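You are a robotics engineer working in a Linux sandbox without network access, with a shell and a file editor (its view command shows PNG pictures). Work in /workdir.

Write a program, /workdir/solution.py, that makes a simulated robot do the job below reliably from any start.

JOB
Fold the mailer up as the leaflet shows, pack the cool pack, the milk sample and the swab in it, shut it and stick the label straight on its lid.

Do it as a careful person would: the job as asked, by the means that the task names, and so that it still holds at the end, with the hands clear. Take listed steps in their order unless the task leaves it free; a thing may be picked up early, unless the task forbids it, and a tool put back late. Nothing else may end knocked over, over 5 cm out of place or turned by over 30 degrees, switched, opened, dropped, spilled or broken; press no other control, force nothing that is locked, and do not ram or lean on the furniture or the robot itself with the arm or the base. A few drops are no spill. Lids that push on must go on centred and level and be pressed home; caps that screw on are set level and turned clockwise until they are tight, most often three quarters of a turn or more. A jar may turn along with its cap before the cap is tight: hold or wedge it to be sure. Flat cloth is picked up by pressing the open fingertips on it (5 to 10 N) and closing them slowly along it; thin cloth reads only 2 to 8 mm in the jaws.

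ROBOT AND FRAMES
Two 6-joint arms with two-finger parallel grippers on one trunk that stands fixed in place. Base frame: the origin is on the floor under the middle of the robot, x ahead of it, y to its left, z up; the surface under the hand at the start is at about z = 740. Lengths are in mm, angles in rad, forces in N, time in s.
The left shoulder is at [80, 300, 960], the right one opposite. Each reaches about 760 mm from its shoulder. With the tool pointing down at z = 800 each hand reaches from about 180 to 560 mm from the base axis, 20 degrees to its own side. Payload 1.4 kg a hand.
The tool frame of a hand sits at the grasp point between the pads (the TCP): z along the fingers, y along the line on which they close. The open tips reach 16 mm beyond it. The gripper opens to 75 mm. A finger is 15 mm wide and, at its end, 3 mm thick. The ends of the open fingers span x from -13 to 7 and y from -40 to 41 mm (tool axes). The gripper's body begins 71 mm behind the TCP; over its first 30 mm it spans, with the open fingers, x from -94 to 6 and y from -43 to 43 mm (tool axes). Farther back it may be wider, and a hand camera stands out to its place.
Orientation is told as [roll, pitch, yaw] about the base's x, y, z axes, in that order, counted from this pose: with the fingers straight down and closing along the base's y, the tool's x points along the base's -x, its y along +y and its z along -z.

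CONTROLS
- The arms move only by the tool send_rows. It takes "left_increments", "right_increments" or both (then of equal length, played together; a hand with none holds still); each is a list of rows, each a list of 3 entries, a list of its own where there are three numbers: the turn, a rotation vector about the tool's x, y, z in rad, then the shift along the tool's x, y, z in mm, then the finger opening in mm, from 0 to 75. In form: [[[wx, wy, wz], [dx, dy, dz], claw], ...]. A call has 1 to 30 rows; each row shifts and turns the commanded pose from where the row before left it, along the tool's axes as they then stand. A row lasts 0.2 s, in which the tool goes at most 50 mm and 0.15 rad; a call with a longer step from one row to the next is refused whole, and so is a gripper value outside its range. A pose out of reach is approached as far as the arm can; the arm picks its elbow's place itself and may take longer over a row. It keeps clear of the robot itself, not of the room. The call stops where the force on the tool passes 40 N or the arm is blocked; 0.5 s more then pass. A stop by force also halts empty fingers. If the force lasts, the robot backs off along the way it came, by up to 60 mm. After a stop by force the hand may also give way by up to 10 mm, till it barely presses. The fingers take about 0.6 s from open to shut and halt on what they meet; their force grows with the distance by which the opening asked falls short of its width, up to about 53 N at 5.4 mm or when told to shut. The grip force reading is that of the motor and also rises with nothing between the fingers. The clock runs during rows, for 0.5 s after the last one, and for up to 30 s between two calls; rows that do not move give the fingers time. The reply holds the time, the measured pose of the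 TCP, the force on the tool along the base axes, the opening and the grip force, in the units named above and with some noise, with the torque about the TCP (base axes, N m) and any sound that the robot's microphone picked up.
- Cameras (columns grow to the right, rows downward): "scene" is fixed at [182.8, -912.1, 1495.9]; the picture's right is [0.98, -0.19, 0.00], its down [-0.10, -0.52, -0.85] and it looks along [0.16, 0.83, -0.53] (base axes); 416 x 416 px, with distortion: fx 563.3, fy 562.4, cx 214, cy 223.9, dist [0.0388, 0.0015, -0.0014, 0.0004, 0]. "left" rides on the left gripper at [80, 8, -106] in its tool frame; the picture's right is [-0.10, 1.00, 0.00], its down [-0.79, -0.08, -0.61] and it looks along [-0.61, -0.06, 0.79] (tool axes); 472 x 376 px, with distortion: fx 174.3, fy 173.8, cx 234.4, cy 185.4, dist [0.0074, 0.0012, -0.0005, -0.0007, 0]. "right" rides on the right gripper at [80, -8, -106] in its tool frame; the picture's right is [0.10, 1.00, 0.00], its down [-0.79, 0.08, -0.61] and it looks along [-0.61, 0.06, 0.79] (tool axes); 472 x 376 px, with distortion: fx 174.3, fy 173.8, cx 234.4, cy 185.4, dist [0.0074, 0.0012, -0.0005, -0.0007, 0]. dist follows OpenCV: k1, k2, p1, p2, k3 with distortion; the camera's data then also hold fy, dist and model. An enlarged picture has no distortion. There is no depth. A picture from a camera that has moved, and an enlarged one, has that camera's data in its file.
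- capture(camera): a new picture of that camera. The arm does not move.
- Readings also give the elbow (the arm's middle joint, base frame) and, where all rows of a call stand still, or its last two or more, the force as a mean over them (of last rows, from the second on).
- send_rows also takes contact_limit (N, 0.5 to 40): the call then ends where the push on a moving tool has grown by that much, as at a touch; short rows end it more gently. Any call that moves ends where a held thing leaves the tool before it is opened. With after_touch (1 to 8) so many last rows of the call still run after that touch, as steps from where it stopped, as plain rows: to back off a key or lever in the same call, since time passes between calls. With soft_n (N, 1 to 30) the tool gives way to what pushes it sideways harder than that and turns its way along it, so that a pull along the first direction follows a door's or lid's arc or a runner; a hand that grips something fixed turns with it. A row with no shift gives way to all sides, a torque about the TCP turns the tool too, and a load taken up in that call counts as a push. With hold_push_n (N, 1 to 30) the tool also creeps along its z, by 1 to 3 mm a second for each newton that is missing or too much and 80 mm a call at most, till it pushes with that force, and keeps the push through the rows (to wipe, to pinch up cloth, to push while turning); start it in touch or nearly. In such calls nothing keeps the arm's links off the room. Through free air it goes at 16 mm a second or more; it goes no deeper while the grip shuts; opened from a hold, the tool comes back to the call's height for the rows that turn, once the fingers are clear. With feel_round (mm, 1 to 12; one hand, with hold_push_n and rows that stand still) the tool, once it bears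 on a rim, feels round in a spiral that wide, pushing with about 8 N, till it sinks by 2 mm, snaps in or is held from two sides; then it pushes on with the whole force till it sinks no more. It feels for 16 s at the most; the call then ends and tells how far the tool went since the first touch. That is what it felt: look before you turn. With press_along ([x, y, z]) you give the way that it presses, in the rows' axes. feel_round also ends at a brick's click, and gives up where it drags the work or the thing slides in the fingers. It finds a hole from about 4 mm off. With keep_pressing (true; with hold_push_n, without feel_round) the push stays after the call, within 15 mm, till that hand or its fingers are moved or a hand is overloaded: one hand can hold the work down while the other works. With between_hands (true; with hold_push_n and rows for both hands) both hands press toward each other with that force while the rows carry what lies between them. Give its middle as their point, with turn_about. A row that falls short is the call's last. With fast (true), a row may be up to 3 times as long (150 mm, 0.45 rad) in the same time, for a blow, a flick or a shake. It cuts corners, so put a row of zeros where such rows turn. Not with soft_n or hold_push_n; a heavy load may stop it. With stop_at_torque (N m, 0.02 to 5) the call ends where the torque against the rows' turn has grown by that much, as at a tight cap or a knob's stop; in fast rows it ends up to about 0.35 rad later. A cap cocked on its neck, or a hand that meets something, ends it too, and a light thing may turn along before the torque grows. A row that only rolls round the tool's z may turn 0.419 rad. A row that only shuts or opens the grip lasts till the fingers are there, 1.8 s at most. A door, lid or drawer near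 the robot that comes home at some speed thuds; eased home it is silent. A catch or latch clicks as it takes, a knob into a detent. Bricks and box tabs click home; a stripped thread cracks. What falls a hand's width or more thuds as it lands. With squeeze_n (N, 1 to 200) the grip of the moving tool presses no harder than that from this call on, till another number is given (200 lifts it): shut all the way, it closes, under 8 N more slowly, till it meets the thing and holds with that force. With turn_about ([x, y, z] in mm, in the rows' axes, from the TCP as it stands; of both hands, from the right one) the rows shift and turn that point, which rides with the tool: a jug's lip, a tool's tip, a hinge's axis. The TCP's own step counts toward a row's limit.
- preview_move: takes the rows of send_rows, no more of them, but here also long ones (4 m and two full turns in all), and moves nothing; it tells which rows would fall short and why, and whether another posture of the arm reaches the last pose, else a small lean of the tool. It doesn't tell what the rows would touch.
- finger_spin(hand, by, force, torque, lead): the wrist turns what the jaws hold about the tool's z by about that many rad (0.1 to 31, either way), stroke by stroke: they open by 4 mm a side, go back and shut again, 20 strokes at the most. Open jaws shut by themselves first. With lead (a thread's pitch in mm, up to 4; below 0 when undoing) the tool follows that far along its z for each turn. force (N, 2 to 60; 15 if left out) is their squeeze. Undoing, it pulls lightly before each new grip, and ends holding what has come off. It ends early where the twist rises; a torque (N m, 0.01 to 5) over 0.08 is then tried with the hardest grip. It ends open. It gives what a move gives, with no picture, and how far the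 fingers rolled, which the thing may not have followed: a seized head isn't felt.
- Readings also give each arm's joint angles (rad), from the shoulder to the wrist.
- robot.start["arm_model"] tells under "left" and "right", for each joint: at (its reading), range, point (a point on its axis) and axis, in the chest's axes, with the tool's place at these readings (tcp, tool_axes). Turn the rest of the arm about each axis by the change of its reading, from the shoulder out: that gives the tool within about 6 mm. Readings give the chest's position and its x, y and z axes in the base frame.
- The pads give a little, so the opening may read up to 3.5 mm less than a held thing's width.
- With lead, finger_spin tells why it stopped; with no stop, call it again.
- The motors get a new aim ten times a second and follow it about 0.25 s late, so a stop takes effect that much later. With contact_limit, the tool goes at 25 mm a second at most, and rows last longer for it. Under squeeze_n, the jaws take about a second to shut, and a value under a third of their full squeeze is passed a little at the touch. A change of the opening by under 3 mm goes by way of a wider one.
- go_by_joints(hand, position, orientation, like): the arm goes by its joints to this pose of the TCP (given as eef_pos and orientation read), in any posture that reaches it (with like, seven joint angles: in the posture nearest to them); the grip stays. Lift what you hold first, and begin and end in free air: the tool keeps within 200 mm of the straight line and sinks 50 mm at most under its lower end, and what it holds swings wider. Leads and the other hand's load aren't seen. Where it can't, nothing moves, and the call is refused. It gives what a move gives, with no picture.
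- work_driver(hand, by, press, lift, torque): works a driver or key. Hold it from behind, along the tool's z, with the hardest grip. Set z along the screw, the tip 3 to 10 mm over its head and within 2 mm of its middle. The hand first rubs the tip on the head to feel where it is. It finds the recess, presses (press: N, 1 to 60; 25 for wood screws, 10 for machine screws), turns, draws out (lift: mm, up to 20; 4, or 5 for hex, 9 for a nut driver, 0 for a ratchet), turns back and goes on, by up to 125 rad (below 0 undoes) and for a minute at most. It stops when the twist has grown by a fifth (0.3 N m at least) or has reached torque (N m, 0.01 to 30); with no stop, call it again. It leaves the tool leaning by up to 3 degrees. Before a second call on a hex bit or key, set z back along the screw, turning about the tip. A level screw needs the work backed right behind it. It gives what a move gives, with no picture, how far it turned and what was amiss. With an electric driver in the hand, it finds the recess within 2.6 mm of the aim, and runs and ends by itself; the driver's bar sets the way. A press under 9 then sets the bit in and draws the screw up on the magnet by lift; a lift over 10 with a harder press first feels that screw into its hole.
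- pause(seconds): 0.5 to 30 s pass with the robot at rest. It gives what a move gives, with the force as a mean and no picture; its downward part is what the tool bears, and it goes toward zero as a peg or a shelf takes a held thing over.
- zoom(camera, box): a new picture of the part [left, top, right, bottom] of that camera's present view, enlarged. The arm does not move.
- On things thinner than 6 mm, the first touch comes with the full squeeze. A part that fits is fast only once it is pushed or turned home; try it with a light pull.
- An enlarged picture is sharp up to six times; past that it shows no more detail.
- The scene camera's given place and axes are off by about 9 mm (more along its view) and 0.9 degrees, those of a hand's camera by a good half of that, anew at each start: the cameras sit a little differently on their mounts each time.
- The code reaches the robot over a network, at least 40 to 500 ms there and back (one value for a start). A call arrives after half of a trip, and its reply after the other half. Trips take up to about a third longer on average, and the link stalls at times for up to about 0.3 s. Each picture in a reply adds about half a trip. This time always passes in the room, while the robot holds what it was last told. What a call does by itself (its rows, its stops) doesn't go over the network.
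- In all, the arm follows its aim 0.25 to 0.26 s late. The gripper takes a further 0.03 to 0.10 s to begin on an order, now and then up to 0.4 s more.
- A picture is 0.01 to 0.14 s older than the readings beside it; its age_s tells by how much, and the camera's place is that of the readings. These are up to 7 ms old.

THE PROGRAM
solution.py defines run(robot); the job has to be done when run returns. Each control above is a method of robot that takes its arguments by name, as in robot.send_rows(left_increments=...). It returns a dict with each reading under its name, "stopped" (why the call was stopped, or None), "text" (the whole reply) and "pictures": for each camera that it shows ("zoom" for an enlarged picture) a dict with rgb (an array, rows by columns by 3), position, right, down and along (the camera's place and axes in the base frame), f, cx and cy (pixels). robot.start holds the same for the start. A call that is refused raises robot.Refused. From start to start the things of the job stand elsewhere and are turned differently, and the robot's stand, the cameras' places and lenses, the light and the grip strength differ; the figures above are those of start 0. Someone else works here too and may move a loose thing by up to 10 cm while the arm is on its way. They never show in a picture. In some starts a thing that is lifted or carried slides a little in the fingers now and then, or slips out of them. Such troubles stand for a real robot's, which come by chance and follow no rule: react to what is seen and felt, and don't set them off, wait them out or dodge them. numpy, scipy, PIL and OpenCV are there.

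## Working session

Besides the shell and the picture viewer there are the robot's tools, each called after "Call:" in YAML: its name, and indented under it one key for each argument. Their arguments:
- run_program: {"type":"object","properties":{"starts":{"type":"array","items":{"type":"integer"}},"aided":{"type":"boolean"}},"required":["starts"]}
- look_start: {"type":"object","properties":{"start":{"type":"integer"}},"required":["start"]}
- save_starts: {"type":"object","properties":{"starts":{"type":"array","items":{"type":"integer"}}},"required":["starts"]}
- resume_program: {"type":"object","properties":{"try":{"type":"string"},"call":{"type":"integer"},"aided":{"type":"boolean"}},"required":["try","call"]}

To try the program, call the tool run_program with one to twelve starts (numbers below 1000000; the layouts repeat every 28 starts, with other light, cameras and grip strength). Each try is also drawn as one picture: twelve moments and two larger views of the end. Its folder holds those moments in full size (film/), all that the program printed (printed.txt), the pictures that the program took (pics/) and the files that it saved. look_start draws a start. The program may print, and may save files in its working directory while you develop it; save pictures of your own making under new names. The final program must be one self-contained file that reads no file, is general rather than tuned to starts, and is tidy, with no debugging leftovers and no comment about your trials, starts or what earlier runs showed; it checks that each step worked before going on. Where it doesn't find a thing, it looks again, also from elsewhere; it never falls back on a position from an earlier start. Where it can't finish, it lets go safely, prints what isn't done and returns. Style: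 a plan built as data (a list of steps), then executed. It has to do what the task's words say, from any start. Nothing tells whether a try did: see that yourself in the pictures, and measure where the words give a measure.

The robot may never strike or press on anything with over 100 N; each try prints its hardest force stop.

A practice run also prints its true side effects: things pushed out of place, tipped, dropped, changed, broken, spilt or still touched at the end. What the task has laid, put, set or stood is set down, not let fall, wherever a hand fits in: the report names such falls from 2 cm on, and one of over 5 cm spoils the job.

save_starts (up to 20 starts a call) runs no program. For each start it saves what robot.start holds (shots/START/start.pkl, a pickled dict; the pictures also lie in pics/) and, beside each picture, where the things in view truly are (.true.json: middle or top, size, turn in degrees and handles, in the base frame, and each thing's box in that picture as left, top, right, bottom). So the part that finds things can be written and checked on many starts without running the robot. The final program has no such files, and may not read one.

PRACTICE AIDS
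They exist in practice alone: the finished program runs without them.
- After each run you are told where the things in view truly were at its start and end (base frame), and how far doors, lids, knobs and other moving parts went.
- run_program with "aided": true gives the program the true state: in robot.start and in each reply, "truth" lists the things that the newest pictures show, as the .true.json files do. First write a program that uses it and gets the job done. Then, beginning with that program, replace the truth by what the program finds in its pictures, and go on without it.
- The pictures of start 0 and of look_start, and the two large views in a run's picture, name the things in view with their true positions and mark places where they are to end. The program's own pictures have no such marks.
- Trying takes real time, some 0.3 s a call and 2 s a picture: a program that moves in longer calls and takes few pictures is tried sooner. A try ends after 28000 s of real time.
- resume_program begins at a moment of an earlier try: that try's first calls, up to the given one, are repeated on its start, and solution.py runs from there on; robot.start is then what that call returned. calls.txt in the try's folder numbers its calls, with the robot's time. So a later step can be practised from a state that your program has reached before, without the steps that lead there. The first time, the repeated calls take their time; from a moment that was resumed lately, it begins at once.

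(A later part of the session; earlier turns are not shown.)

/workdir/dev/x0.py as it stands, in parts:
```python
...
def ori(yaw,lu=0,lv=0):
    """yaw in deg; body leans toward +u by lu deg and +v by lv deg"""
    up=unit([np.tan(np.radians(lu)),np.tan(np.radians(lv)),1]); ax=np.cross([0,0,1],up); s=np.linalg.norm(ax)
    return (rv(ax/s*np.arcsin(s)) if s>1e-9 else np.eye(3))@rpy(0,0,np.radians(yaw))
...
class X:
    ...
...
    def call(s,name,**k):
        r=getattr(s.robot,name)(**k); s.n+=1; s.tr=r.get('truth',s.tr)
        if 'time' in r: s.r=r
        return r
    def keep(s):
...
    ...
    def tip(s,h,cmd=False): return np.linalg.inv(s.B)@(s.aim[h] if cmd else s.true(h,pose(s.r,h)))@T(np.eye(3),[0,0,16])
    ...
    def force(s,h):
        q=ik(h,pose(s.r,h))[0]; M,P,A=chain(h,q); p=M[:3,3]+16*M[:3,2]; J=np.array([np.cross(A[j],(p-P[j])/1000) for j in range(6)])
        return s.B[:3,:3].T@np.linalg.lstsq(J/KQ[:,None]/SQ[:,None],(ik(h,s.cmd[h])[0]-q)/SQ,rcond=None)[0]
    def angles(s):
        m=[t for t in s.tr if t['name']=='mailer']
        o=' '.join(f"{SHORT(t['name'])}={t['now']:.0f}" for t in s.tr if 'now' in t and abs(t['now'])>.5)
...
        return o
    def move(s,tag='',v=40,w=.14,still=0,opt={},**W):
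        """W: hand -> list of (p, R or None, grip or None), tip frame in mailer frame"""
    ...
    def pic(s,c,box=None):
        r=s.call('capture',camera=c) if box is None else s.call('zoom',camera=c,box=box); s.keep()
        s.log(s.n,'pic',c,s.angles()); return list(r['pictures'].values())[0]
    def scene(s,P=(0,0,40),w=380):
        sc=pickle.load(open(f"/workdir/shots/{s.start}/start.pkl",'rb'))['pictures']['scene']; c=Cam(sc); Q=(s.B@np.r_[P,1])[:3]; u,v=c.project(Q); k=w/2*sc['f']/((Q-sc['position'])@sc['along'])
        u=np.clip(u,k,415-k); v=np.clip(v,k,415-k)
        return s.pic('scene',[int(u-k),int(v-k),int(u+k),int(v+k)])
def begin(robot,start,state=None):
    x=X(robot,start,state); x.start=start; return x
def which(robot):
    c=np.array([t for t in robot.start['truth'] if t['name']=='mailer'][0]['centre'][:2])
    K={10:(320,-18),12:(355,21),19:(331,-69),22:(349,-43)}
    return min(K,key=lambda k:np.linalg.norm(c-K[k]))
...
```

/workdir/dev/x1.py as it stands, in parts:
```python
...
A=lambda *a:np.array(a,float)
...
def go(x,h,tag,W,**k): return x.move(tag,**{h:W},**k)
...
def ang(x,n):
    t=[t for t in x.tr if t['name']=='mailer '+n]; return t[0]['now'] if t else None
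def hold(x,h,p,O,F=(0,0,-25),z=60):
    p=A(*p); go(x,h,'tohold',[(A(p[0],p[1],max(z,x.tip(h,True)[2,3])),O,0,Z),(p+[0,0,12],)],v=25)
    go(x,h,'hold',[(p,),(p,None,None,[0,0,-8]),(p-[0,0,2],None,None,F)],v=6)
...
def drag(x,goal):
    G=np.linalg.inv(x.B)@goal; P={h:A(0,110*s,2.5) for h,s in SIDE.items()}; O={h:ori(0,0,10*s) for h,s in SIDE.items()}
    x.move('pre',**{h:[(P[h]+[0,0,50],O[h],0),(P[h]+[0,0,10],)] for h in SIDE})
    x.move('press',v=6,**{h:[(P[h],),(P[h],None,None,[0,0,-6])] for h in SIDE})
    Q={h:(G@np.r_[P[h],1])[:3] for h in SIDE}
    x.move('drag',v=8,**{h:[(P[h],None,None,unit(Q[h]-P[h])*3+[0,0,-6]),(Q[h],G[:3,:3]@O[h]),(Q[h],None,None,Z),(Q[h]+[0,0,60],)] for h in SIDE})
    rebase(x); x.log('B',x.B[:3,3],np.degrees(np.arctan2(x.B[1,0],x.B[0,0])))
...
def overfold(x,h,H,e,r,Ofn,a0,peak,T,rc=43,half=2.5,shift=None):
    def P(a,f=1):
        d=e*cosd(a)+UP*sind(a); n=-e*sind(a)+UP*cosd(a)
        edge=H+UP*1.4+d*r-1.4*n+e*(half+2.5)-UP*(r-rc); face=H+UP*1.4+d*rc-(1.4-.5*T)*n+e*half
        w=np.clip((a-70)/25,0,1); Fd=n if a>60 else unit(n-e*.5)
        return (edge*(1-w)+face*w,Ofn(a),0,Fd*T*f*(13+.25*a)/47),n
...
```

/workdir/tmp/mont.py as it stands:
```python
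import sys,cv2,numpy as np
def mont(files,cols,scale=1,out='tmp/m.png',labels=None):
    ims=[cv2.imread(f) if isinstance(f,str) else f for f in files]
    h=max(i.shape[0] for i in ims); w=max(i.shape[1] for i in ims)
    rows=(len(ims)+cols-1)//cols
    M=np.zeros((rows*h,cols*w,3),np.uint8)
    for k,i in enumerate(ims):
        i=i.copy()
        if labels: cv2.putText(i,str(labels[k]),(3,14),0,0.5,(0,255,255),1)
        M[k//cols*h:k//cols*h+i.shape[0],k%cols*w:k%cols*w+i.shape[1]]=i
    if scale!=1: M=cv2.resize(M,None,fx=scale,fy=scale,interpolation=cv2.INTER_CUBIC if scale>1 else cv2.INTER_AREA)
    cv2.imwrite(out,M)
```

```bash
cd /workdir; cat dev/x0.py; cat dev/x1.py
```

```text
from cal0 import *
import pickle,os,re
np.set_printoptions(precision=1,suppress=True,linewidth=200)
def unit(v): v=np.array(v,float); return v/np.linalg.norm(v)
def ori(yaw,lu=0,lv=0):
    """yaw in deg; body leans toward +u by lu deg and +v by lv deg"""
    up=unit([np.tan(np.radians(lu)),np.tan(np.radians(lv)),1]); ax=np.cross([0,0,1],up); s=np.linalg.norm(ax)
    return (rv(ax/s*np.arcsin(s)) if s>1e-9 else np.eye(3))@rpy(0,0,np.radians(yaw))
SHORT=lambda n:''.join(w[0] for w in n.split()[1:]) if n!='mailer lid' else 'lid'
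KQ=np.array([300,300,300,13,13,11.]); SQ=np.array([3,4,5,6,5,6.])
class X:
    def __init__(s,robot,start,state=None):
        s.robot=robot; s.r=robot.start; s.f=open('log.txt','w'); s.n=0; s.hist={}; s.rec=[]
        C=pickle.load(open('/workdir/dev/calib.pkl','rb')); s.cal={h:C[start,h] for h in SIDE}
        if state:
            d=pickle.load(open(state[0]+'/hist.pkl','rb')); s.cmd,s.g,s.B,s.aim,s.F=d[state[1]]; s.n=state[1]
        else:
            s.cmd={h:pose(s.r,h) for h in SIDE}; s.g={h:75 for h in SIDE}; s.B=truth_pose(s.r['truth']); s.aim={h:s.true(h,s.cmd[h]) for h in SIDE}; s.F={h:np.zeros(3) for h in SIDE}
        s.tr=robot.start['truth']
    def log(s,*a): print(re.sub(r'\[ ','[',re.sub(' +',' ',' '.join(map(str,a)))),file=s.f,flush=True)
    def call(s,name,**k):
        r=getattr(s.robot,name)(**k); s.n+=1; s.tr=r.get('truth',s.tr)
        if 'time' in r: s.r=r
        return r
    def keep(s):
        s.hist[s.n]=({h:m.copy() for h,m in s.cmd.items()},dict(s.g),s.B.copy(),dict(s.aim),dict(s.F)); pickle.dump(s.hist,open('hist.pkl','wb'))
    def true(s,h,M): return true_tool(h,ik(h,M)[0],s.cal[h][0])
    def toread(s,h,M):
        A=M.copy()
        for i in range(3):
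            q,m=ik(h,A)
            if q is None or m<0: raise Exception(f'unreachable {h} {M[:3,3]} {q} {m}')
            A=M@np.linalg.inv(s.true(h,A))@A
        return A
    def tip(s,h,cmd=False): return np.linalg.inv(s.B)@(s.aim[h] if cmd else s.true(h,pose(s.r,h)))@T(np.eye(3),[0,0,16])
    def loaded(s,h,M,F):
        if not np.any(F): return M
        q=ik(h,M)[0]; M,P,A=chain(h,q); p=M[:3,3]+16*M[:3,2]
        return chain(h,q+np.array([A[j]@np.cross((p-P[j])/1000,F) for j in range(6)])/KQ)[0]
    def force(s,h):
        q=ik(h,pose(s.r,h))[0]; M,P,A=chain(h,q); p=M[:3,3]+16*M[:3,2]; J=np.array([np.cross(A[j],(p-P[j])/1000) for j in range(6)])
        return s.B[:3,:3].T@np.linalg.lstsq(J/KQ[:,None]/SQ[:,None],(ik(h,s.cmd[h])[0]-q)/SQ,rcond=None)[0]
    def angles(s):
        m=[t for t in s.tr if t['name']=='mailer']
        o=' '.join(f"{SHORT(t['name'])}={t['now']:.0f}" for t in s.tr if 'now' in t and abs(t['now'])>.5)
        if m: o=f"M{(np.linalg.inv(s.B)@np.r_[m[0]['centre'],1])[:3].round().astype(int)} y{(m[0]['yaw']+90-np.degrees(np.arctan2(s.B[1,0],s.B[0,0]))):.0f} t{m[0]['tilt']} "+o
        return o
    def move(s,tag='',v=40,w=.14,still=0,opt={},**W):
        """W: hand -> list of (p, R or None, grip or None), tip frame in mailer frame"""
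        R={h:[] for h in W}; N=max(len(x) for x in W.values()); cur={h:s.tip(h,True) for h in W}
        for i in range(N):
            seg={}; n=1
            for h,L in W.items():
                p,O,g,F=(tuple(L[min(i,len(L)-1)])+(None,None,None))[:4]
                A=cur[h]; Bq=T(A[:3,:3] if O is None else O,A[:3,3] if p is None else p); a=logR(A[:3,:3].T@Bq[:3,:3]); seg[h]=(A,Bq,a,s.g[h],s.g[h] if g is None else g,s.F[h],s.F[h] if F is None else s.B[:3,:3]@F)
                n=max(n,int(np.ceil(max(np.linalg.norm(Bq[:3,3]-A[:3,3])/v,np.linalg.norm(a)/min(w,.11),np.linalg.norm(seg[h][6]-seg[h][5])/3)-1e-6)))
            for h,(A,Bq,a,g0,g1,F0,F1) in seg.items():
                for k in range(1,n+1):
                    t=k/n; s.aim[h]=s.B@T(A[:3,:3]@rv(a*t),A[:3,3]*(1-t)+Bq[:3,3]*t)@T(np.eye(3),[0,0,-16]); M=s.loaded(h,s.toread(h,s.aim[h]),F0+(F1-F0)*t)
                    R[h]+=rows(s.cmd[h],M,g0+(g1-g0)*t,n=1); s.cmd[h]=M
                cur[h]=Bq; s.g[h]=g1; s.F[h]=F1
        for h in R: R[h]+=[[[0,0,0],[0,0,0],s.g[h]]]*still
        n=len(R[h])
        for i in range(0,n,30):
            r=s.call('send_rows',**{h+'_increments':R[h][i:i+30] for h in R},**opt)
            extra=[l for l in r['text'].split('\n') if not l.startswith(('left_','right_','time','chest','stops so far','left joints','right joints'))]
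            if extra: s.log('   !!',extra)
            if 'out of reach' in r['text']: raise Exception('short '+tag)
            if r['stopped']:
                for h in R: s.cmd[h]=pose(r,h); s.aim[h]=s.true(h,s.cmd[h]); s.F[h]=np.zeros(3)
                break
        s.keep(); s.rec.append((tag,{h:m.copy() for h,m in s.cmd.items()},{k:v for k,v in r.items() if k not in('pictures','text')})); pickle.dump(s.rec,open('rec.pkl','wb'))
        s.log(s.n,tag,*[f"{h[0]}{s.tip(h)[:3,3]} e{(s.tip(h)-s.tip(h,True))[:3,3]} F{np.round(-s.B[:3,:3].T@r[h+'_ft_force']).astype(int)}{np.round(s.force(h)).astype(int)} g{r[h+'_gripper_width']}" for h in W],'|',s.angles())
        return r
    def pic(s,c,box=None):
        r=s.call('capture',camera=c) if box is None else s.call('zoom',camera=c,box=box); s.keep()
        s.log(s.n,'pic',c,s.angles()); return list(r['pictures'].values())[0]
    def scene(s,P=(0,0,40),w=380):
        sc=pickle.load(open(f"/workdir/shots/{s.start}/start.pkl",'rb'))['pictures']['scene']; c=Cam(sc); Q=(s.B@np.r_[P,1])[:3]; u,v=c.project(Q); k=w/2*sc['f']/((Q-sc['position'])@sc['along'])
        u=np.clip(u,k,415-k); v=np.clip(v,k,415-k)
        return s.pic('scene',[int(u-k),int(v-k),int(u+k),int(v+k)])
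def begin(robot,start,state=None):
    x=X(robot,start,state); x.start=start; return x
def which(robot):
    c=np.array([t for t in robot.start['truth'] if t['name']=='mailer'][0]['centre'][:2])
    K={10:(320,-18),12:(355,21),19:(331,-69),22:(349,-43)}
    return min(K,key=lambda k:np.linalg.norm(c-K[k]))
def sind(a): return np.sin(np.radians(a))
def cosd(a): return np.cos(np.radians(a))

def rebase(x):
    x.B=truth_pose(x.tr)
from x0 import *
A=lambda *a:np.array(a,float)
Z=A(0,0,0); UP=A(0,0,1)
HAND={1:'left',-1:'right'}
def go(x,h,tag,W,**k): return x.move(tag,**{h:W},**k)
def sync(x):
    for h in SIDE:
        x.call('go_by_joints',hand=h,position=[v+d for v,d in zip(x.r[h+'_eef_pos'],[0,0,-2])],orientation=[0,0,0]) if 0 else None
def ang(x,n):
    t=[t for t in x.tr if t['name']=='mailer '+n]; return t[0]['now'] if t else None
def hold(x,h,p,O,F=(0,0,-25),z=60):
    p=A(*p); go(x,h,'tohold',[(A(p[0],p[1],max(z,x.tip(h,True)[2,3])),O,0,Z),(p+[0,0,12],)],v=25)
    go(x,h,'hold',[(p,),(p,None,None,[0,0,-8]),(p-[0,0,2],None,None,F)],v=6)
def leave(x,h,z=90):
    p=x.tip(h,True)[:3,3]; go(x,h,'leave',[(p+[0,0,2],None,None,Z),(A(p[0],p[1],z),)],v=25)
def park(x,h):
    s=SIDE[h]; go(x,h,'park',[(A(-40,230*s,140),ori(0,0,0),None,Z)],v=35)
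def drag(x,goal):
    G=np.linalg.inv(x.B)@goal; P={h:A(0,110*s,2.5) for h,s in SIDE.items()}; O={h:ori(0,0,10*s) for h,s in SIDE.items()}
    x.move('pre',**{h:[(P[h]+[0,0,50],O[h],0),(P[h]+[0,0,10],)] for h in SIDE})
    x.move('press',v=6,**{h:[(P[h],),(P[h],None,None,[0,0,-6])] for h in SIDE})
    Q={h:(G@np.r_[P[h],1])[:3] for h in SIDE}
    x.move('drag',v=8,**{h:[(P[h],None,None,unit(Q[h]-P[h])*3+[0,0,-6]),(Q[h],G[:3,:3]@O[h]),(Q[h],None,None,Z),(Q[h]+[0,0,60],)] for h in SIDE})
    rebase(x); x.log('B',x.B[:3,3],np.degrees(np.arctan2(x.B[1,0],x.B[0,0])))
def ratchet(x,h,H,e,r,O,hs,N=10,half=2.5):
    """H: point on the hinge (z=0), e: outward; the finger's face stands `half` before its centre"""
    E=H+e*r; out=E+e*(half+6)
    go(x,h,'down',[(out+UP*max(20,x.tip(h,True)[2,3]),O,0,Z),(out+UP*10,)],v=25); go(x,h,'down',[(out+UP,)],v=6)
    P=lambda z:(H+e*(np.sqrt(r*r-z*z)+half-4.5*(1-z/r))+UP*z,O,0,-e*N*max(.25,1-z/r*1.1))
    for z in hs:
        go(x,h,'in',[(E+e*(half+1.5)+UP*.5,O,0,-e-3*UP),(E+e*(half-4.5)+UP*.5,O,0,-e*N-2*UP)],v=4)
        go(x,h,f'up{z}',[P(k) for k in np.linspace(0,z,5)[1:]],v=4)
        back=H+e*(np.sqrt(r*r-z*z/9)+half+2)+UP*z/3
        go(x,h,'dn',[P(k) for k in np.linspace(z,z/3,3)[1:]]+[(back,O,0,Z),(out+UP,)],v=5)
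def servo(x,h,tag,p,O,F,d,n=2):
    """push along d until the measured tip has reached p"""
    q=p.copy()
    for i in range(n):
        e=(p-x.tip(h)[:3,3])@d
        if abs(e)<.8: break
        q=q+d*e; go(x,h,tag,[(q,O,None,F)],v=6,still=1)
def overfold(x,h,H,e,r,Ofn,a0,peak,T,rc=43,half=2.5,shift=None):
    def P(a,f=1):
        d=e*cosd(a)+UP*sind(a); n=-e*sind(a)+UP*cosd(a)
        edge=H+UP*1.4+d*r-1.4*n+e*(half+2.5)-UP*(r-rc); face=H+UP*1.4+d*rc-(1.4-.5*T)*n+e*half
        w=np.clip((a-70)/25,0,1); Fd=n if a>60 else unit(n-e*.5)
        return (edge*(1-w)+face*w,Ofn(a),0,Fd*T*f*(13+.25*a)/47),n
    p0=P(a0)[0][0]; go(x,h,'to',[(p0+e*8,Ofn(a0),0,Z)],v=10)
    go(x,h,'arc',[P(a)[0] for a in np.linspace(a0,peak,int((peak-a0)/8))],v=8,still=1)
    (p,O,_,F),n=P(peak); servo(x,h,'servo',p,O,F,n)
    go(x,h,'back',[P(a,0)[0] for a in np.linspace(peak,peak*.75-25,6)],v=10)
def front_wall(x):
    hold(x,'left',(45,10,2.5),ori(0,0,25),(-3,0,-25))
    H=A(-59,-35,0); e=A(-1,0,0)
    ratchet(x,'right',H,e,61,ori(90,-2,0),[10,22,46])
    overfold(x,'right',A(-59,-60,0),e,61,lambda a:ori(90,0,-np.clip((a-30)/3,0,25)),28,130,3.3)
    leave(x,'right'); rebase(x)
def back_ear(x,s):
    h,k=HAND[s],HAND[-s]
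    hold(x,k,(80,-45*s,2.5),ori(0,-10,-25*s),(0,4*s,-25))
    H=A(85,87.6*s,0); e=A(0,s,0)
    ratchet(x,h,H,e,56,ori(0,0,3*s),[10,21,42])
    overfold(x,h,H,e,56,lambda a:ori(0,0,s*np.clip((a-30)/4,3,22)),28,130,1.2,rc=40)
    leave(x,h); leave(x,k); rebase(x)
```

```bash
cd /workdir; cat dev/vis0.py; cat dev/cal0.py; cat tmp/v.py
```

```text
from base0 import *
from scipy.ndimage import map_coordinates, gaussian_filter
class Cam:
    def __init__(s,p):
        R=np.array([p['right'],p['down'],p['along']]).T; u,_,vt=np.linalg.svd(R)
        s.M=T(u@vt,p['position']); s.f=np.array([p['f'],p.get('fy',p['f'])]); s.c=np.array([p['cx'],p['cy']]); s.d=p.get('dist',np.zeros(5)); s.rgb=p['rgb']
    def project(s,P,M=None):
        M=s.M if M is None else M
        Q=(P-M[:3,3])@M[:3,:3]; z=np.maximum(Q[...,2],1.); x=Q[...,0]/z; y=Q[...,1]/z; r=np.minimum(x*x+y*y,4)
        k1,k2,p1,p2,k3=s.d; k=1+r*(k1+r*(k2+r*k3))
        return np.stack([x*k+2*p1*x*y+p2*(r+2*x*x),y*k+p1*(r+2*y*y)+2*p2*x*y],-1)*s.f+s.c
HALF=[(-109,0),(-110.5,5.5),(-114.5,9.5),(-120,11),(-120,88.5),(-118,88.5),(-116,119),(-101.5,143.5),(-66,143.5),(-62,139.5),(-61,139.5),(-61,152.5),(-57,152.5),(-54,219.5),(54,219.5),(57,152.5),(61,152.5),(61,139.5),(62,139.5),(66,143.5),(101.5,143.5),(116,119),(118,88.5),(122,88.5),(122,81),(124.5,81),(126.5,90),(131,99),(141,110),(156,122),(175,132.5),(213.5,132.5),(231,81),(238.5,81),(238.5,76),(273,76),(281,74.5),(288,70),(292.5,63),(294,55),(294,0)]
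OUT=np.array(HALF+[(u,-v) for u,v in HALF[-2:0:-1]],float)
def samples(poly,step=6,minlen=7):
    P=[];D=[]
    for a,b in zip(poly,np.roll(poly,-1,0)):
        L=np.linalg.norm(b-a)
        if L<minlen: continue
        n=max(1,int(L/step))
        for t in (np.arange(n)+.5)/n: P.append(a+t*(b-a)); D.append((b-a)/L)
    return np.array(P),np.array(D)
def delta(x): return T(rv(x[:3]),x[3:6])
def truth_pose(things):
    loc={'mailer':(0,0),'mailer front wall':(-59,0),'mailer back wall':(59,0),'mailer lid':(120,0),'mailer tuck flap':(235,0)}
    for n,s in(('left',1),('right',-1)):
        loc.update({f'mailer {n} outer wall':(0,90.6*s),f'mailer {n} wall top':(0,151.3*s),f'mailer {n} inner wall':(0,158.8*s),f'mailer {n} front ear':(-89.7,87.6*s),f'mailer {n} back ear':(89.7,87.6*s)})
    A=np.array([loc[t['name']] for t in things if t['name'] in loc]); B=np.array([t.get('pivot',t.get('centre'))[:2] for t in things if t['name'] in loc])
    a=A-A.mean(0); b=B-B.mean(0); th=np.arctan2((a[:,0]*b[:,1]-a[:,1]*b[:,0]).sum(),(a*b).sum())
    R=rv([0,0,th]); return T(R,np.r_[B.mean(0)-R[:2,:2]@A.mean(0),740])
def fit_cam(cam,B,M0=None,dbg=None,prior=(0.1,20)):
    p,d=samples(OUT); P=np.c_[p,np.full(len(p),2.8)]@B[:3,:3].T+B[:3,3]; N=np.c_[-d[:,1],d[:,0],0*d[:,0]]@B[:3,:3].T; D=np.c_[d,0*d[:,0]]@B[:3,:3].T
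    rgb=cam.rgb.astype('f4'); F=np.log(rgb[...,2]+15); H,W=F.shape; sc=cam.f[0]/174
    M=cam.M.copy() if M0 is None else M0.copy()
    wood=gaussian_filter((rgb[...,0]-rgb[...,2])/(rgb[...,0]+rgb[...,2]+10),1)
    def at(F,q): return map_coordinates(F,[q[...,1],q[...,0]],order=1,mode='nearest')
    def ins(q): return (q[...,0]>2)&(q[...,0]<W-3)&(q[...,1]>2)&(q[...,1]<H-3)
    if M0 is None:
        G=gaussian_filter(F,1.5*sc); best=(-1,)
        for rz in np.arange(-.08,.081,.02):
            M1=M@delta([0,0,rz,0,0,0]); q=cam.project(P,M1); n=cam.project(P+N,M1)-q; t=cam.project(P+D,M1)-q
            nn=np.c_[-t[:,1],t[:,0]]; nn*=np.sign((nn*n).sum(1))[:,None]/np.linalg.norm(nn,axis=1)[:,None]
            for rx in np.arange(-.12,.121,.015):
              for ry in np.arange(-.12,.121,.015):
                M2=M@delta([rx,ry,rz,0,0,0]); q=cam.project(P[::2],M2); a=q+nn[::2]*3*sc
                s=(np.clip(at(G,q-nn[::2]*3*sc)-at(G,a),-.3,.6)*ins(q)*(at(wood,a)>.15)).sum()
                if s>best[0]: best=(s,M2)
        M=best[1]
    for rng in [8,6,4,3,2,2]:
        G=gaussian_filter(F,max(.6,rng*sc/5))
        q=cam.project(P,M); n=cam.project(P+N,M)-q; t=cam.project(P+D,M)-q
        nn=np.c_[-t[:,1],t[:,0]]; nn*=np.sign((nn*n).sum(1))[:,None]/np.linalg.norm(nn,axis=1)[:,None]
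        s=np.arange(-rng*sc,rng*sc+.01,.25); Q=q[:,None]+s[None,:,None]*nn[:,None]
        g=at(G,Q-.75*nn[:,None])-at(G,Q+.75*nn[:,None]); k=g.argmax(1); i=np.arange(len(k)); e=Q[i,k]
        ok=ins(e)&(k>0)&(k<len(s)-1)&(at(F,e-3*nn)-at(F,e+3*nn)>.25)&(at(wood,e+4*nn)-at(wood,e-4*nn)>.08)&(((P-M[:3,3])@M[:3,2])>20)
        if ok.sum()<15: return None
        for it in range(3):
            f=lambda M:((cam.project(P[ok],M)-e[ok])*nn[ok]).sum(1)
            r=f(M); J=np.array([(f(M@delta(np.eye(6)[j]*1e-3))-r)/1e-3 for j in range(6)]).T
            w=1/(1+(r/(rng*sc/4))**2); A=J.T@(J*w[:,None])+np.diag([1/prior[0]**2]*3+[1/prior[1]**2]*3)
            M=M@delta(-np.linalg.solve(A,J.T@(w*r)))
    if dbg is not None:
        im=cv2.resize(cam.rgb[:,:,::-1],None,fx=2,fy=2,interpolation=cv2.INTER_CUBIC)
        for a,o in zip(cam.project(P,M),ok):
            if abs(a).max()<2000: cv2.circle(im,tuple(np.round(a*2+.5).astype(int)),1,(0,255,0) if o else (0,0,255),-1)
        dbg.append(im)
    return M,ok.sum(),np.sqrt(np.median(r**2))*1.48,A,(ok,r)
def tips(cam):
    """tool pose of camera as given"""
from vis0 import *
from scipy.optimize import least_squares
def grav(h,q):
    M,P,A=chain(h,q)
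    ms=[(1,(P[1]+P[2])/2,1.2),(2,(P[2]+P[3])/2,.9),(3,(P[3]+P[4])/2,.45),(4,P[4]+M[:3,2]*20,.4),(5,P[4]+M[:3,2]*90,.6)]
    return np.array([sum(((c-P[j])[0]*A[j][1]-(c-P[j])[1]*A[j][0])*9.81e-3*m for k,c,m in ms if k>=j) for j in range(6)])
def true_tool(h,q,x,g=None):
    g=grav(h,q) if g is None else g
    S=T(np.eye(3),[300,0,800])
    return S@delta(x[18:24])@np.linalg.inv(S)@chain(h,q+x[:6]+x[12:18]*g)[0]
def find_tips(p):
    g=p['rgb'].astype('f4').mean(2); g=gaussian_filter(g,.7); H,W=g.shape; out=[]
    card=np.median(g[:60])
    m=(g<card*.68).astype('u1'); m=cv2.morphologyEx(m,cv2.MORPH_OPEN,np.ones((5,5),'u1'))
    n,lab,st,_=cv2.connectedComponentsWithStats(m)
    for lo,hi in((0,W//2),(W//2,W)):
        l=lab[:,lo:hi]; k=np.bincount(l[l>0]).argmax(); ys,xs=np.nonzero(l==k); y0=ys.min(); x0=xs[ys<y0+5].mean()+lo
        out.append((x0,y0-.5))
    return np.array(out)
SIG=np.r_[[.05]*6,[.007]*3,[4,4,8],[.001,.002,.003,.008,.005,.001],[.005]*3,[8]*3]
MEAN=np.zeros(24); MEAN[13]=.001; MEAN[15]=.011
TIP=np.array([4.6,39.75,15.5])
def calibrate(h,L,X,zp,w,tip=TIP,tw=.7):
    G=[grav(h,l[0]) for l in L]; zc=Cam(zp); uv=find_tips(zp)
    P=np.array([tip*[1,-1,1],tip])+np.array([[0,-1,0],[0,1,0]])*(w-75)/2
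    def res(y):
        x=MEAN+y*SIG; o=[]; Xc=X@delta(x[6:12])
        for l,g in zip(L,G):
            E=np.linalg.inv(l[2])@true_tool(h,l[0],x,g)@Xc
            o.append(np.r_[logR(E[:3,:3])/.003,E[:3,3]/.9])
        return np.r_[np.ravel(o),y,((zc.project(P,Xc)-uv)/tw).ravel()]
    f=least_squares(res,np.zeros(24),loss='soft_l1')
    x=MEAN+f.x*SIG
    return x,X@delta(x[6:12]),f,zc,uv
import sys,glob,os; sys.path.insert(0,'/workdir/tmp')
from mont import *
d=sorted(glob.glob('/workdir/runs/*'))[-1] if len(sys.argv)<2 or sys.argv[1]=='-' else glob.glob('/workdir/runs/'+sys.argv[1])[0]
print(d)
if os.path.exists(d+'/log.txt'): print(open(d+'/log.txt').read())
f=[x for x in sorted(glob.glob(d+'/pics/*.png')) if not os.path.basename(x).startswith('000')]
if len(sys.argv)>2: f=eval('f['+sys.argv[2]+']')
if f: mont(f[-12:],4 if len(f)>6 else 3 if len(f)>4 else 2,1,'/workdir/tmp/m1.png',[os.path.basename(x) for x in f[-12:]])
```

```bash
cd /workdir; python tmp/v.py - | tail -90; ls runs/020_start22 runs/020_start22/film
```

```text
/workdir/runs/020_start22
1 pre l[1.5 109.2 12.5] e[1.5 -0.8 0. ] F[2 -1 -2][0 0 1] g0.0 r[0.7 -109.1 13.7] e[0.7 0.9 1.2] F[3 1 -3][0 0 -2] g0.0 | M[0 0 1] y-0 t0 
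2 press l[0.7 110.8 1.5] e[0.7 0.8 -1. ] F[-2 1 -6][0 0 -4] g0.0 r[0.2 -110.3 1.7] e[0.2 -0.3 -0.8] F[4 1 -8][0 0 -4] g0.0 | M[0 0 1] y-0 t0 
3 drag l[18.7 161.5 62.1] e[-0.8 -0.3 -0.4] F[-3 2 1][0 0 1] g0.0 r[7.6 -57.7 60.5] e[-0.3 0.1 -2. ] F[0 0 2][1 -1 4] g0.0 | M[11 44 2] y-3 t0 
B [357.9 2. 740. ] 0.4047836860758129
4 tohold l[44.8 10.7 15.4] e[-0.2 0.7 0.9] F[-1 0 -2][0 -1 -2] g0.0 | M[0 0 2] y-0 t0 
5 hold l[38.7 16.3 -5.2] e[-6.3 6.3 -5.7] F[-2 -2 -27][-2 1 -21] g0.0 | M[0 0 1] y-0 t0 
6 down r[-129.9 -33.4 11.9] e[-1.4 1.6 1.9] F[2 3 -3][1 -1 -5] g0.0 | M[0 0 1] y-0 t0 
7 down r[-129.3 -33.7 2.4] e[-0.8 1.3 1.4] F[1 0 -2][1 0 -3] g0.0 | M[0 0 1] y-0 t0 
8 in r[-118.3 -32.7 0.8] e[-0.3 2.3 0.3] F[10 -4 -4][10 0 -3] g0.0 | M[0 0 1] y1 t0 
9 up10 r[-117.8 -33. 9.8] e[0.1 2. -0.2] F[6 -3 3][8 -1 0] g0.0 | M[1 -1 2] y1 t0 fw=8
10 dn r[-130.3 -34.5 2.1] e[-1.8 0.5 1.1] F[-2 -1 0][1 -1 -3] g0.0 | M[1 -1 1] y1 t0 fw=1
11 in r[-117.1 -32.8 -0.3] e[0.9 2.2 -0.8] F[11 2 -2][10 0 -1] g0.0 | M[2 -1 1] y2 t0 
12 up22 r[-96.1 -29.2 23.8] e[19.4 5.8 1.8] F[1 0 1][1 0 1] g0.0 | M[2 -1 1] y2 t0 
13 dn r[-127.4 -34.8 2.5] e[1.1 0.2 1.5] F[0 1 -2][0 0 -2] g0.0 | M[2 -1 1] y2 t0 
14 in r[-116.2 -33.2 0.2] e[1.8 1.8 -0.3] F[14 5 -2][9 -1 -2] g0.0 | M[2 -1 1] y2 t0 
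15 up46 r[-91. -32. 47.6] e[9.5 3. 1.6] F[3 3 0][0 0 -2] g0.0 | M[3 -1 1] y2 t0 
16 dn r[-127.9 -34.9 2.1] e[0.6 0.1 1.1] F[0 1 -2][0 0 -2] g0.0 | M[2 -2 1] y2 t0 
17 to r[-126.4 -59.6 10.2] e[0.1 0.4 -0.6] F[-1 -3 1][0 0 1] g0.0 | M[2 -2 1] y2 t0 
18 arc r[-23.2 -58.5 36.1] e[10.5 1.5 1.9] F[2 0 1][1 1 -2] g0.0 | M[2 -2 1] y2 t0 
19 servo r[-27. -58.8 39.1] e[11.9 1.2 0.5] F[-3 -1 2][0 0 2] g0.0 | M[2 -2 1] y2 t0 
20 servo r[-29.6 -59.2 39.7] e[10.7 0.8 -0.1] F[-2 -1 0][0 0 3] g0.0 | M[2 -2 1] y2 t0 
21 back r[-82.2 -59.2 41.4] e[0.5 0.8 0.1] F[-3 -2 0][0 0 -1] g0.0 | M[2 -2 1] y2 t0 
22 leave r[-83. -60.7 88.3] e[-0.2 -0.7 -1.7] F[0 0 4][0 0 3] g0.0 | M[2 -2 1] y2 t0 
23 leave l[40.7 9.9 90.1] e[-2.2 -0.5 0.1] F[3 -3 0][0 0 0] g0.0 | M[0 0 2] y0 t0 
24 pic scene M[0 0 2] y0 t0 
25 tohold r[80. -44.8 15.9] e[-0. 0.2 1.4] F[5 2 -2][0 1 -1] g0.0 | M[0 0 2] y0 t0 
26 hold r[75.2 -45.4 -1.6] e[-4.8 -0.4 -2.1] F[-1 4 -28][1 3 -23] g0.0 | M[0 0 2] y0 t0 
27 down l[85.2 152.2 9.8] e[0.2 0.1 -0.2] F[1 1 -1][0 0 0] g0.0 | M[0 0 2] y0 t0 
28 down l[84.7 153.1 1.6] e[-0.3 1. 0.6] F[1 0 -1][0 0 -1] g0.0 | M[0 0 2] y0 t0 
29 in l[84.9 138.5 0.6] e[-0.1 -3.1 0.1] F[6 -13 -2][0 -9 -2] g0.0 | M[0 0 2] y0 t0 
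30 up10 l[85.1 139. 8.1] e[0.1 -2.5 -1.9] F[-2 -6 1][0 -7 2] g0.0 | M[0 0 2] y0 t0 lbe=8
31 dn l[84.5 151.4 0.3] e[-0.5 -0.7 -0.7] F[3 -1 -2][0 0 1] g0.0 | M[0 0 2] y0 t0 lbe=1
32 in l[86.2 138.8 0.4] e[1.2 -2.8 -0.1] F[8 -13 -3][0 -9 -2] g0.0 | M[0 0 2] y0 t0 lbe=1
33 up21 l[86.1 136.3 20.7] e[1.1 -2.9 -0.3] F[-4 -3 0][-1 -5 0] g0.0 | M[0 0 2] y0 t0 lbe=22
34 dn l[84.2 153.1 0.7] e[-0.8 1. -0.3] F[-1 -1 0][0 0 -1] g0.0 | M[0 0 2] y0 t0 lbe=8
35 in l[84.8 138.7 0.5] e[-0.2 -2.9 -0. ] F[3 -13 -3][0 -9 -3] g0.0 | M[0 0 2] y0 t0 lbe=7
36 up42 l[85.4 121.8 40.6] e[0.4 -4.2 -1.4] F[2 -1 1][0 -1 2] g0.0 | M[0 0 2] y0 t0 lbe=52
37 dn l[84.9 151.9 2.2] e[-0.1 -0.2 1.2] F[0 0 -2][0 0 -2] g0.0 | M[0 0 2] y0 t0 lbe=19
38 to l[84.5 151.9 8.4] e[-0.5 1.2 -2. ] F[2 0 3][0 0 2] g0.0 | M[0 0 2] y0 t0 lbe=19
39 arc l[83.9 65.6 32.3] e[-1.1 0.6 -0.3] F[4 -3 -1][0 -1 0] g0.0 | M[0 0 2] y0 t0 lbe=126
40 back l[85. 109.8 38.3] e[-0. -0.2 -0.2] F[0 1 0][0 0 0] g0.0 | M[0 0 2] y0 t0 lbe=70
41 leave l[84.8 110.2 86.3] e[-0.2 0.2 -3.7] F[1 0 2][0 1 4] g0.0 | M[0 0 2] y0 t0 lbe=65
42 leave r[79.2 -44.5 90.5] e[-0.8 0.5 0.5] F[-3 -1 2][0 0 0] g0.0 | M[0 0 2] y0 t0 lbe=65
43 tohold l[79.5 45.2 14.4] e[-0.5 0.2 -0.1] F[3 -2 -3][0 0 1] g0.0 | M[0 0 2] y-0 t0 lbe=65
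44 hold l[74.4 47.6 -3.1] e[-5.6 2.6 -3.6] F[-1 -5 -27][0 -3 -23] g0.0 | M[0 0 2] y-0 t0 lbe=65
45 down r[84.9 -151.1 11.3] e[-0.1 1. 1.3] F[5 1 -1][0 0 -1] g0.0 | M[0 0 2] y-0 t0 lbe=65
46 down r[84.8 -150.6 2.1] e[-0.2 1.5 1.1] F[0 0 -2][0 0 -1] g0.0 | M[0 0 2] y-0 t0 lbe=65
47 in r[85.3 -139.3 0.9] e[0.3 2.3 0.4] F[6 13 -4][0 9 -2] g0.0 | M[0 0 2] y-0 t0 lbe=65
48 up10 r[85.6 -139.5 10.3] e[0.6 2. 0.3] F[-9 5 2][0 8 0] g0.0 | M[0 0 2] y-0 t0 rbe=9 lbe=65
49 dn r[83.8 -149.4 1.3] e[-1.2 2.7 0.3] F[-8 -3 -1][0 -1 0] g0.0 | M[0 0 2] y-0 t0 rbe=1 lbe=65
50 in r[84. -139.5 1.2] e[-1. 2.1 0.7] F[-5 10 -4][0 9 -3] g0.0 | M[0 0 2] y-0 t0 rbe=1 lbe=65
51 up21 r[84.2 -138.1 19.9] e[-0.8 1.1 -1.1] F[-4 3 1][0 5 2] g0.0 | M[0 0 2] y-0 t0 rbe=20 lbe=65
52 dn r[84.7 -150.4 1.9] e[-0.3 1.7 0.9] F[0 0 -1][0 0 -1] g0.0 | M[0 0 2] y-0 t0 rbe=6 lbe=65
53 in r[84. -139.5 1.2] e[-1. 2.1 0.7] F[-1 12 -4][0 9 -3] g0.0 | M[0 0 2] y-0 t0 rbe=6 lbe=65
54 up42 r[84.4 -122.4 41.3] e[-0.6 3.6 -0.7] F[2 3 0][1 1 2] g0.0 | M[0 0 2] y-0 t0 rbe=52 lbe=65
55 dn r[85.1 -151.1 2.1] e[0.1 1. 1.1] F[-3 -1 -2][0 0 -1] g0.0 | M[0 0 2] y-0 t0 rbe=18 lbe=65
56 to r[84.7 -150.9 9.1] e[-0.3 -0.2 -1.3] F[1 0 4][1 0 2] g0.0 | M[0 0 2] y-0 t0 rbe=18 lbe=65
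57 arc r[85.1 -63.9 33.8] e[0.1 1.1 1.2] F[-1 1 -2][0 1 -1] g0.0 | M[0 0 2] y-0 t0 rbe=128 lbe=65
58 back r[84.8 -108.6 39. ] e[-0.2 1.3 0.6] F[8 3 -1][0 0 0] g0.0 | M[0 0 2] y-0 t0 rbe=71 lbe=65
59 leave r[83.8 -109. 89.2] e[-1.2 1. -0.8] F[-4 -2 1][0 -1 1] g0.0 | M[0 0 2] y-0 t0 lbe=65 rbe=66
60 leave l[78.8 44.8 88.7] e[-1.2 -0.2 -1.3] F[0 0 3][0 1 0] g0.0 | M[0 0 2] y-0 t0 rbe=66 lbe=65
61 pic scene M[0 0 2] y-0 t0 rbe=66 lbe=65

runs/020_start22:
calls.txt
film
film.png
hist.pkl
log.txt
pics
printed.txt
rec.pkl
solution.py

runs/020_start22/film:
00_0s.png
01_13s.png
02_24s.png
03_36s.png
04_47s.png
05_63s.png
06_74s.png
07_88s.png
08_100s.png
09_115s.png
10_130s.png
11_143s.png
```

View /workdir/start0/pics/000_scene.png

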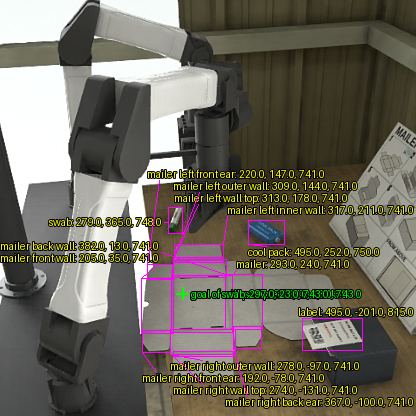

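```bash
cd /workdir; python - <<'E'
import re
s=open('dev/x1.py').read()
s=s.replace("rc=43,half=2.5,shift=None):","rc=43,half=2.5,dwell=0,low=None):")
s=s.replace("""    go(x,h,'back',[P(a,0)[0] for a in np.linspace(peak,peak*.75-25,6)],v=10)""","""    if dwell: wait(x,dwell)
    go(x,h,'back',[P(a,0)[0] for a in np.linspace(peak,low or peak*.75-35,6)],v=10)""")
s+='''
def wait(x,t):
    x.call('pause',seconds=t); x.keep(); x.log(x.n,'wait',t,'t=%.0f'%x.r['time'],x.angles())
'''
open('dev/x1.py','w').write(s)
E
cat > solution.py <<'E'
import sys; sys.path.insert(0,'/workdir/dev')
from x1 import *
def run(robot):
    x=begin(robot,22,('/workdir/runs/020_start22',61))
    s=1; h,k='left','right'
    hold(x,k,(80,-45*s,2.5),ori(0,-10,-25*s),(0,2*s,-10))
    H=A(85,87.6*s,0); e=A(0,s,0)
    O=lambda a:ori(0,0,s*np.clip((a-30)/4,3,22))
    go(x,h,'over',[(A(85,150,100),O(45),0)])
    for peak,dw in((110,30),(126,0),(126,0),(126,20),(140,0)):
        overfold(x,h,H,e,56,O,45,peak,1.2,rc=40,dwell=dw,low=45)
        wait(x,2); wait(x,10)
    wait(x,30)
E
```

```text
(no output)
```

Call:
resume_program:
  try: "020_start22"
  call: 61
  aided: true

```text
start 22: the program ran to its end; ended at 338 s after 32 calls; force stops 0; side effects: ms box back is still touched; picture: runs/021_start22/film.png
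truly, at the start (base frame, mm): mailer middle [349.0, -43.0, 741.0], turned -87.0 degrees; cool pack middle [464.0, 271.0, 750.0], turned -148.0 degrees; mailer inside top [353.0, -42.0, 743.0], turned -87.0 degrees; milk sample middle [408.0, 379.0, 757.0], turned -151.0 degrees; swab middle [607.0, 174.0, 748.0], turned -168.0 degrees; label middle [401.0, -408.0, 815.0], turned -126.0 degrees; mailer left inner wall middle [339.0, 146.0, 741.0], turned to 0.0 degrees (shut 90.0, open 0.0); mailer front wall middle [260.0, -47.0, 741.0], turned to -0.0 degrees (shut 90.0, open 0.0); mailer left wall top middle [341.0, 113.0, 741.0], turned to 0.0 degrees (shut 90.0, open 0.0); mailer right front ear middle [267.0, -161.0, 741.0], turned to -0.0 degrees (shut 90.0, open 0.0); mailer left outer wall middle [343.0, 79.0, 741.0], turned to -0.0 degrees (shut 90.0, open 0.0); mailer left front ear middle [255.0, 66.0, 741.0], turned to -0.0 degrees (shut 90.0, open 0.0); mailer left back ear middle [431.0, 76.0, 741.0], turned to 0.0 degrees (shut 90.0, open 0.0); mailer right outer wall middle [355.0, -164.0, 741.0], turned to -0.0 degrees (shut 90.0, open 0.0); mailer right wall top middle [357.0, -198.0, 741.0], turned to 0.0 degrees (shut 90.0, open 0.0); mailer back wall middle [439.0, -38.0, 741.0], turned to -0.0 degrees (shut 90.0, open 0.0)
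truly, at the end (base frame, mm): mailer middle [360.0, 3.0, 742.0], turned -88.0 degrees; cool pack middle [464.0, 271.0, 750.0], turned -148.0 degrees; mailer inside top [364.0, 3.0, 743.0], turned -88.0 degrees; milk sample middle [408.0, 379.0, 757.0], turned -151.0 degrees; swab middle [607.0, 174.0, 748.0], turned -168.0 degrees; label middle [401.0, -408.0, 815.0], turned -126.0 degrees; mailer left back ear middle [445.0, 97.0, 767.0], turned to 80.4 degrees (shut 90.0, open 0.0); mailer right back ear middle [451.0, -93.0, 765.0], turned to 65.7 degrees (shut 90.0, open 0.0); mailer back wall middle [449.0, 6.0, 741.0], turned to 0.0 degrees (shut 90.0, open 0.0); mailer left outer wall middle [356.0, 124.0, 742.0], turned to 0.1 degrees (shut 90.0, open 0.0); mailer left wall top middle [355.0, 158.0, 742.0], turned to 0.0 degrees (shut 90.0, open 0.0); mailer right outer wall middle [364.0, -119.0, 742.0], turned to 0.1 degrees (shut 90.0, open 0.0); mailer left lid wing middle [535.0, 110.0, 742.0], turned to 0.1 degrees (shut 90.0, open 0.0); mailer left inner wall middle [354.0, 191.0, 742.0], turned to -0.0 degrees (shut 90.0, open 0.0); mailer right lid wing middle [541.0, -94.0, 742.0], turned to 0.1 degrees (shut 90.0, open 0.0); mailer lid middle [537.0, 8.0, 741.0], turned to 0.0 degrees (shut 90.0, open 0.0)
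truly, parts that move: mailer left inner wall turns from 90 (shut) to 0 (open) degrees: 0 at the start, 0 to 0 on the way, -0 at the end; mailer front wall turns from 90 (shut) to 0 (open) degrees: -0 at the start, -0.1 to 7.7 on the way, -0 at the end; mailer left wall top turns from 90 (shut) to 0 (open) degrees: 0 at the start, 0 to 0.1 on the way, 0 at the end; mailer right front ear turns from 90 (shut) to 0 (open) degrees: -0 at the start, -0 to -0 on the way, 0 at the end; mailer left outer wall turns from 90 (shut) to 0 (open) degrees: -0 at the start, -0 to 0.4 on the way, 0.1 at the end; mailer left front ear turns from 90 (shut) to 0 (open) degrees: -0 at the start, -0 to -0 on the way, 0 at the end; mailer left back ear turns from 90 (shut) to 0 (open) degrees: 0 at the start, 0 to 141.1 on the way, 80.4 at the end; mailer right outer wall turns from 90 (shut) to 0 (open) degrees: -0 at the start, -0 to 0.1 on the way, 0.1 at the end
```

```bash
cd /workdir; python tmp/v.py - | sed 's/ e\[.*|/ |/'
```

```text
/workdir/runs/021_start22
62 tohold r[79.4 -46.2 14.6] | M[0 0 2] y-0 t0 rbe=66 lbe=65
63 hold r[77.1 -44.9 1.9] | M[0 0 2] y-0 t0 rbe=66 lbe=65
64 over l[85.4 149.3 101. ] | M[0 0 2] y-0 t0 rbe=66 lbe=65
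65 to l[84.3 141.5 25.6] | M[0 0 2] y-0 t0 rbe=66 lbe=65
66 arc l[85.3 76.3 39.8] | M[0 0 2] y-0 t0 lbe=109 rbe=66
67 wait 30 t=185 M[0 0 2] y-0 t0 lbe=110 rbe=66
68 back l[84.9 132.7 23.9] | M[0 0 2] y-0 t0 lbe=65 rbe=66
69 wait 2 t=190 M[0 0 2] y-0 t0 lbe=65 rbe=66
70 wait 10 t=201 M[0 1 2] y-0 t0 lbe=65 rbe=66
71 to l[84.5 140.6 23. ] | M[0 1 2] y-0 t0 lbe=65 rbe=66
72 arc l[84.8 66.9 33.5] | M[0 1 2] y-0 t0 lbe=125 rbe=66
73 back l[85.1 133.5 24. ] | M[0 1 2] y-0 t0 lbe=68 rbe=66
74 wait 2 t=211 M[0 1 2] y-0 t0 lbe=68 rbe=66
75 wait 10 t=222 M[0 1 2] y-0 t0 lbe=68 rbe=66
76 to l[84.6 140.9 23.6] | M[0 1 2] y-0 t0 lbe=68 rbe=66
77 arc l[85.6 67.4 34.5] | M[0 1 2] y-0 t0 lbe=125 rbe=66
78 back l[86. 133.3 24.9] | M[0 1 2] y-0 t0 lbe=70 rbe=66
79 wait 2 t=232 M[0 1 2] y-0 t0 lbe=70 rbe=66
80 wait 10 t=243 M[0 1 2] y-0 t0 lbe=70 rbe=66
81 to l[85.4 140.5 23.1] | M[0 1 2] y-0 t0 lbe=70 rbe=66
82 arc l[85.9 66.8 34.6] | M[0 2 2] y-0 t0 lbe=126 rbe=66
83 wait 20 t=269 M[0 2 2] y-0 t0 lbe=127 rbe=66
84 back l[85.5 131.8 23.8] | M[0 2 2] y-0 t0 lbe=75 rbe=66
85 wait 2 t=274 M[0 2 2] y-0 t0 lbe=75 rbe=66
86 wait 10 t=285 M[0 2 2] y-0 t0 lbe=75 rbe=66
87 to l[85.4 140. 22.3] | M[0 2 2] y-0 t0 lbe=75 rbe=66
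88 arc l[86.2 59.3 27. ] | M[0 2 2] y-0 t0 lbe=141 rbe=66
89 servo l[86.6 60.1 27.4] | M[0 2 2] y-0 t0 lbe=141 rbe=66
90 back l[86.1 133.5 23.9] | M[0 2 2] y-0 t0 lbe=80 rbe=66
91 wait 2 t=297 M[0 2 2] y-0 t0 lbe=80 rbe=66
92 wait 10 t=307 M[0 2 2] y-0 t0 lbe=80 rbe=66
93 wait 30 t=338 M[0 3 2] y-0 t0 lbe=80 rbe=66
```

```bash
cd /workdir; cat >> dev/x1.py <<'E'
def lift(x,h,k,H,e,r,O,z,N=14,half=2.5,T=2.5,Fh=25):
    """one friction lift to height z; hand k holds and balances"""
    E=H+e*r; out=E+e*(half+6)
    go(x,h,'down',[(out+UP*max(20,x.tip(h,True)[2,3]),O,0,Z),(out+UP*10,)],v=25); go(x,h,'down',[(out+UP,)],v=6)
    def n(z): return N*np.interp(z,[0,.3*r,.8*r],[1,1,T/.8/N])
    def P(z): return (H+e*(np.sqrt(r*r-z*z)+half-.45*n(z))+UP*z,O,0,-e*n(z)-UP*max(0,n(z)*z/r-T*1.5))
    K=lambda f:(None,None,None,e*f-UP*Fh)
    x.move('in',v=4,**{h:[(E+e*(half+1.5)+UP*.5,O,0,-e-3*UP),(E+e*(half-.45*N)+UP*.5,O,0,-e*N-2*UP)],k:[K(0),K(N*.8)]})
    zs=np.linspace(0,z,int(z/5)+1)[1:]
    x.move(f'up{z}',v=8,**{h:[P(q) for q in zs],k:[K(n(q)*.8) for q in zs]})
    return P,K
E
cat > solution.py <<'E'
import sys; sys.path.insert(0,'/workdir/dev')
from x1 import *
def run(robot):
    st=which(robot); x=begin(robot,st)
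    drag(x,T(np.eye(3),[365,10,740]))
    hold(x,'left',(35,38,2.5),ori(-50,0,20),(0,0,-25))
    H=A(-59,35,0); e=A(-1,0,0)
    lean,N={22:(-2,14),10:(-2,18),12:(-7,14),19:(3,14)}[st]
    O=ori(90,lean,0)
    for i in range(3):
        P,K=lift(x,'right','left',H,e,61,O,46,N)
        f=x.force('right'); x.scene((-60,0,20),250)
        x.move('off',right=[(x.tip('right',True)[:3,3]+[0,0,0],None,0,Z),(A(-135,35,60),)],left=[K(0)])
        x.pic('right')
        if (ang(x,'front wall') or 0)>10: break
E
```

```text
(no output)
```

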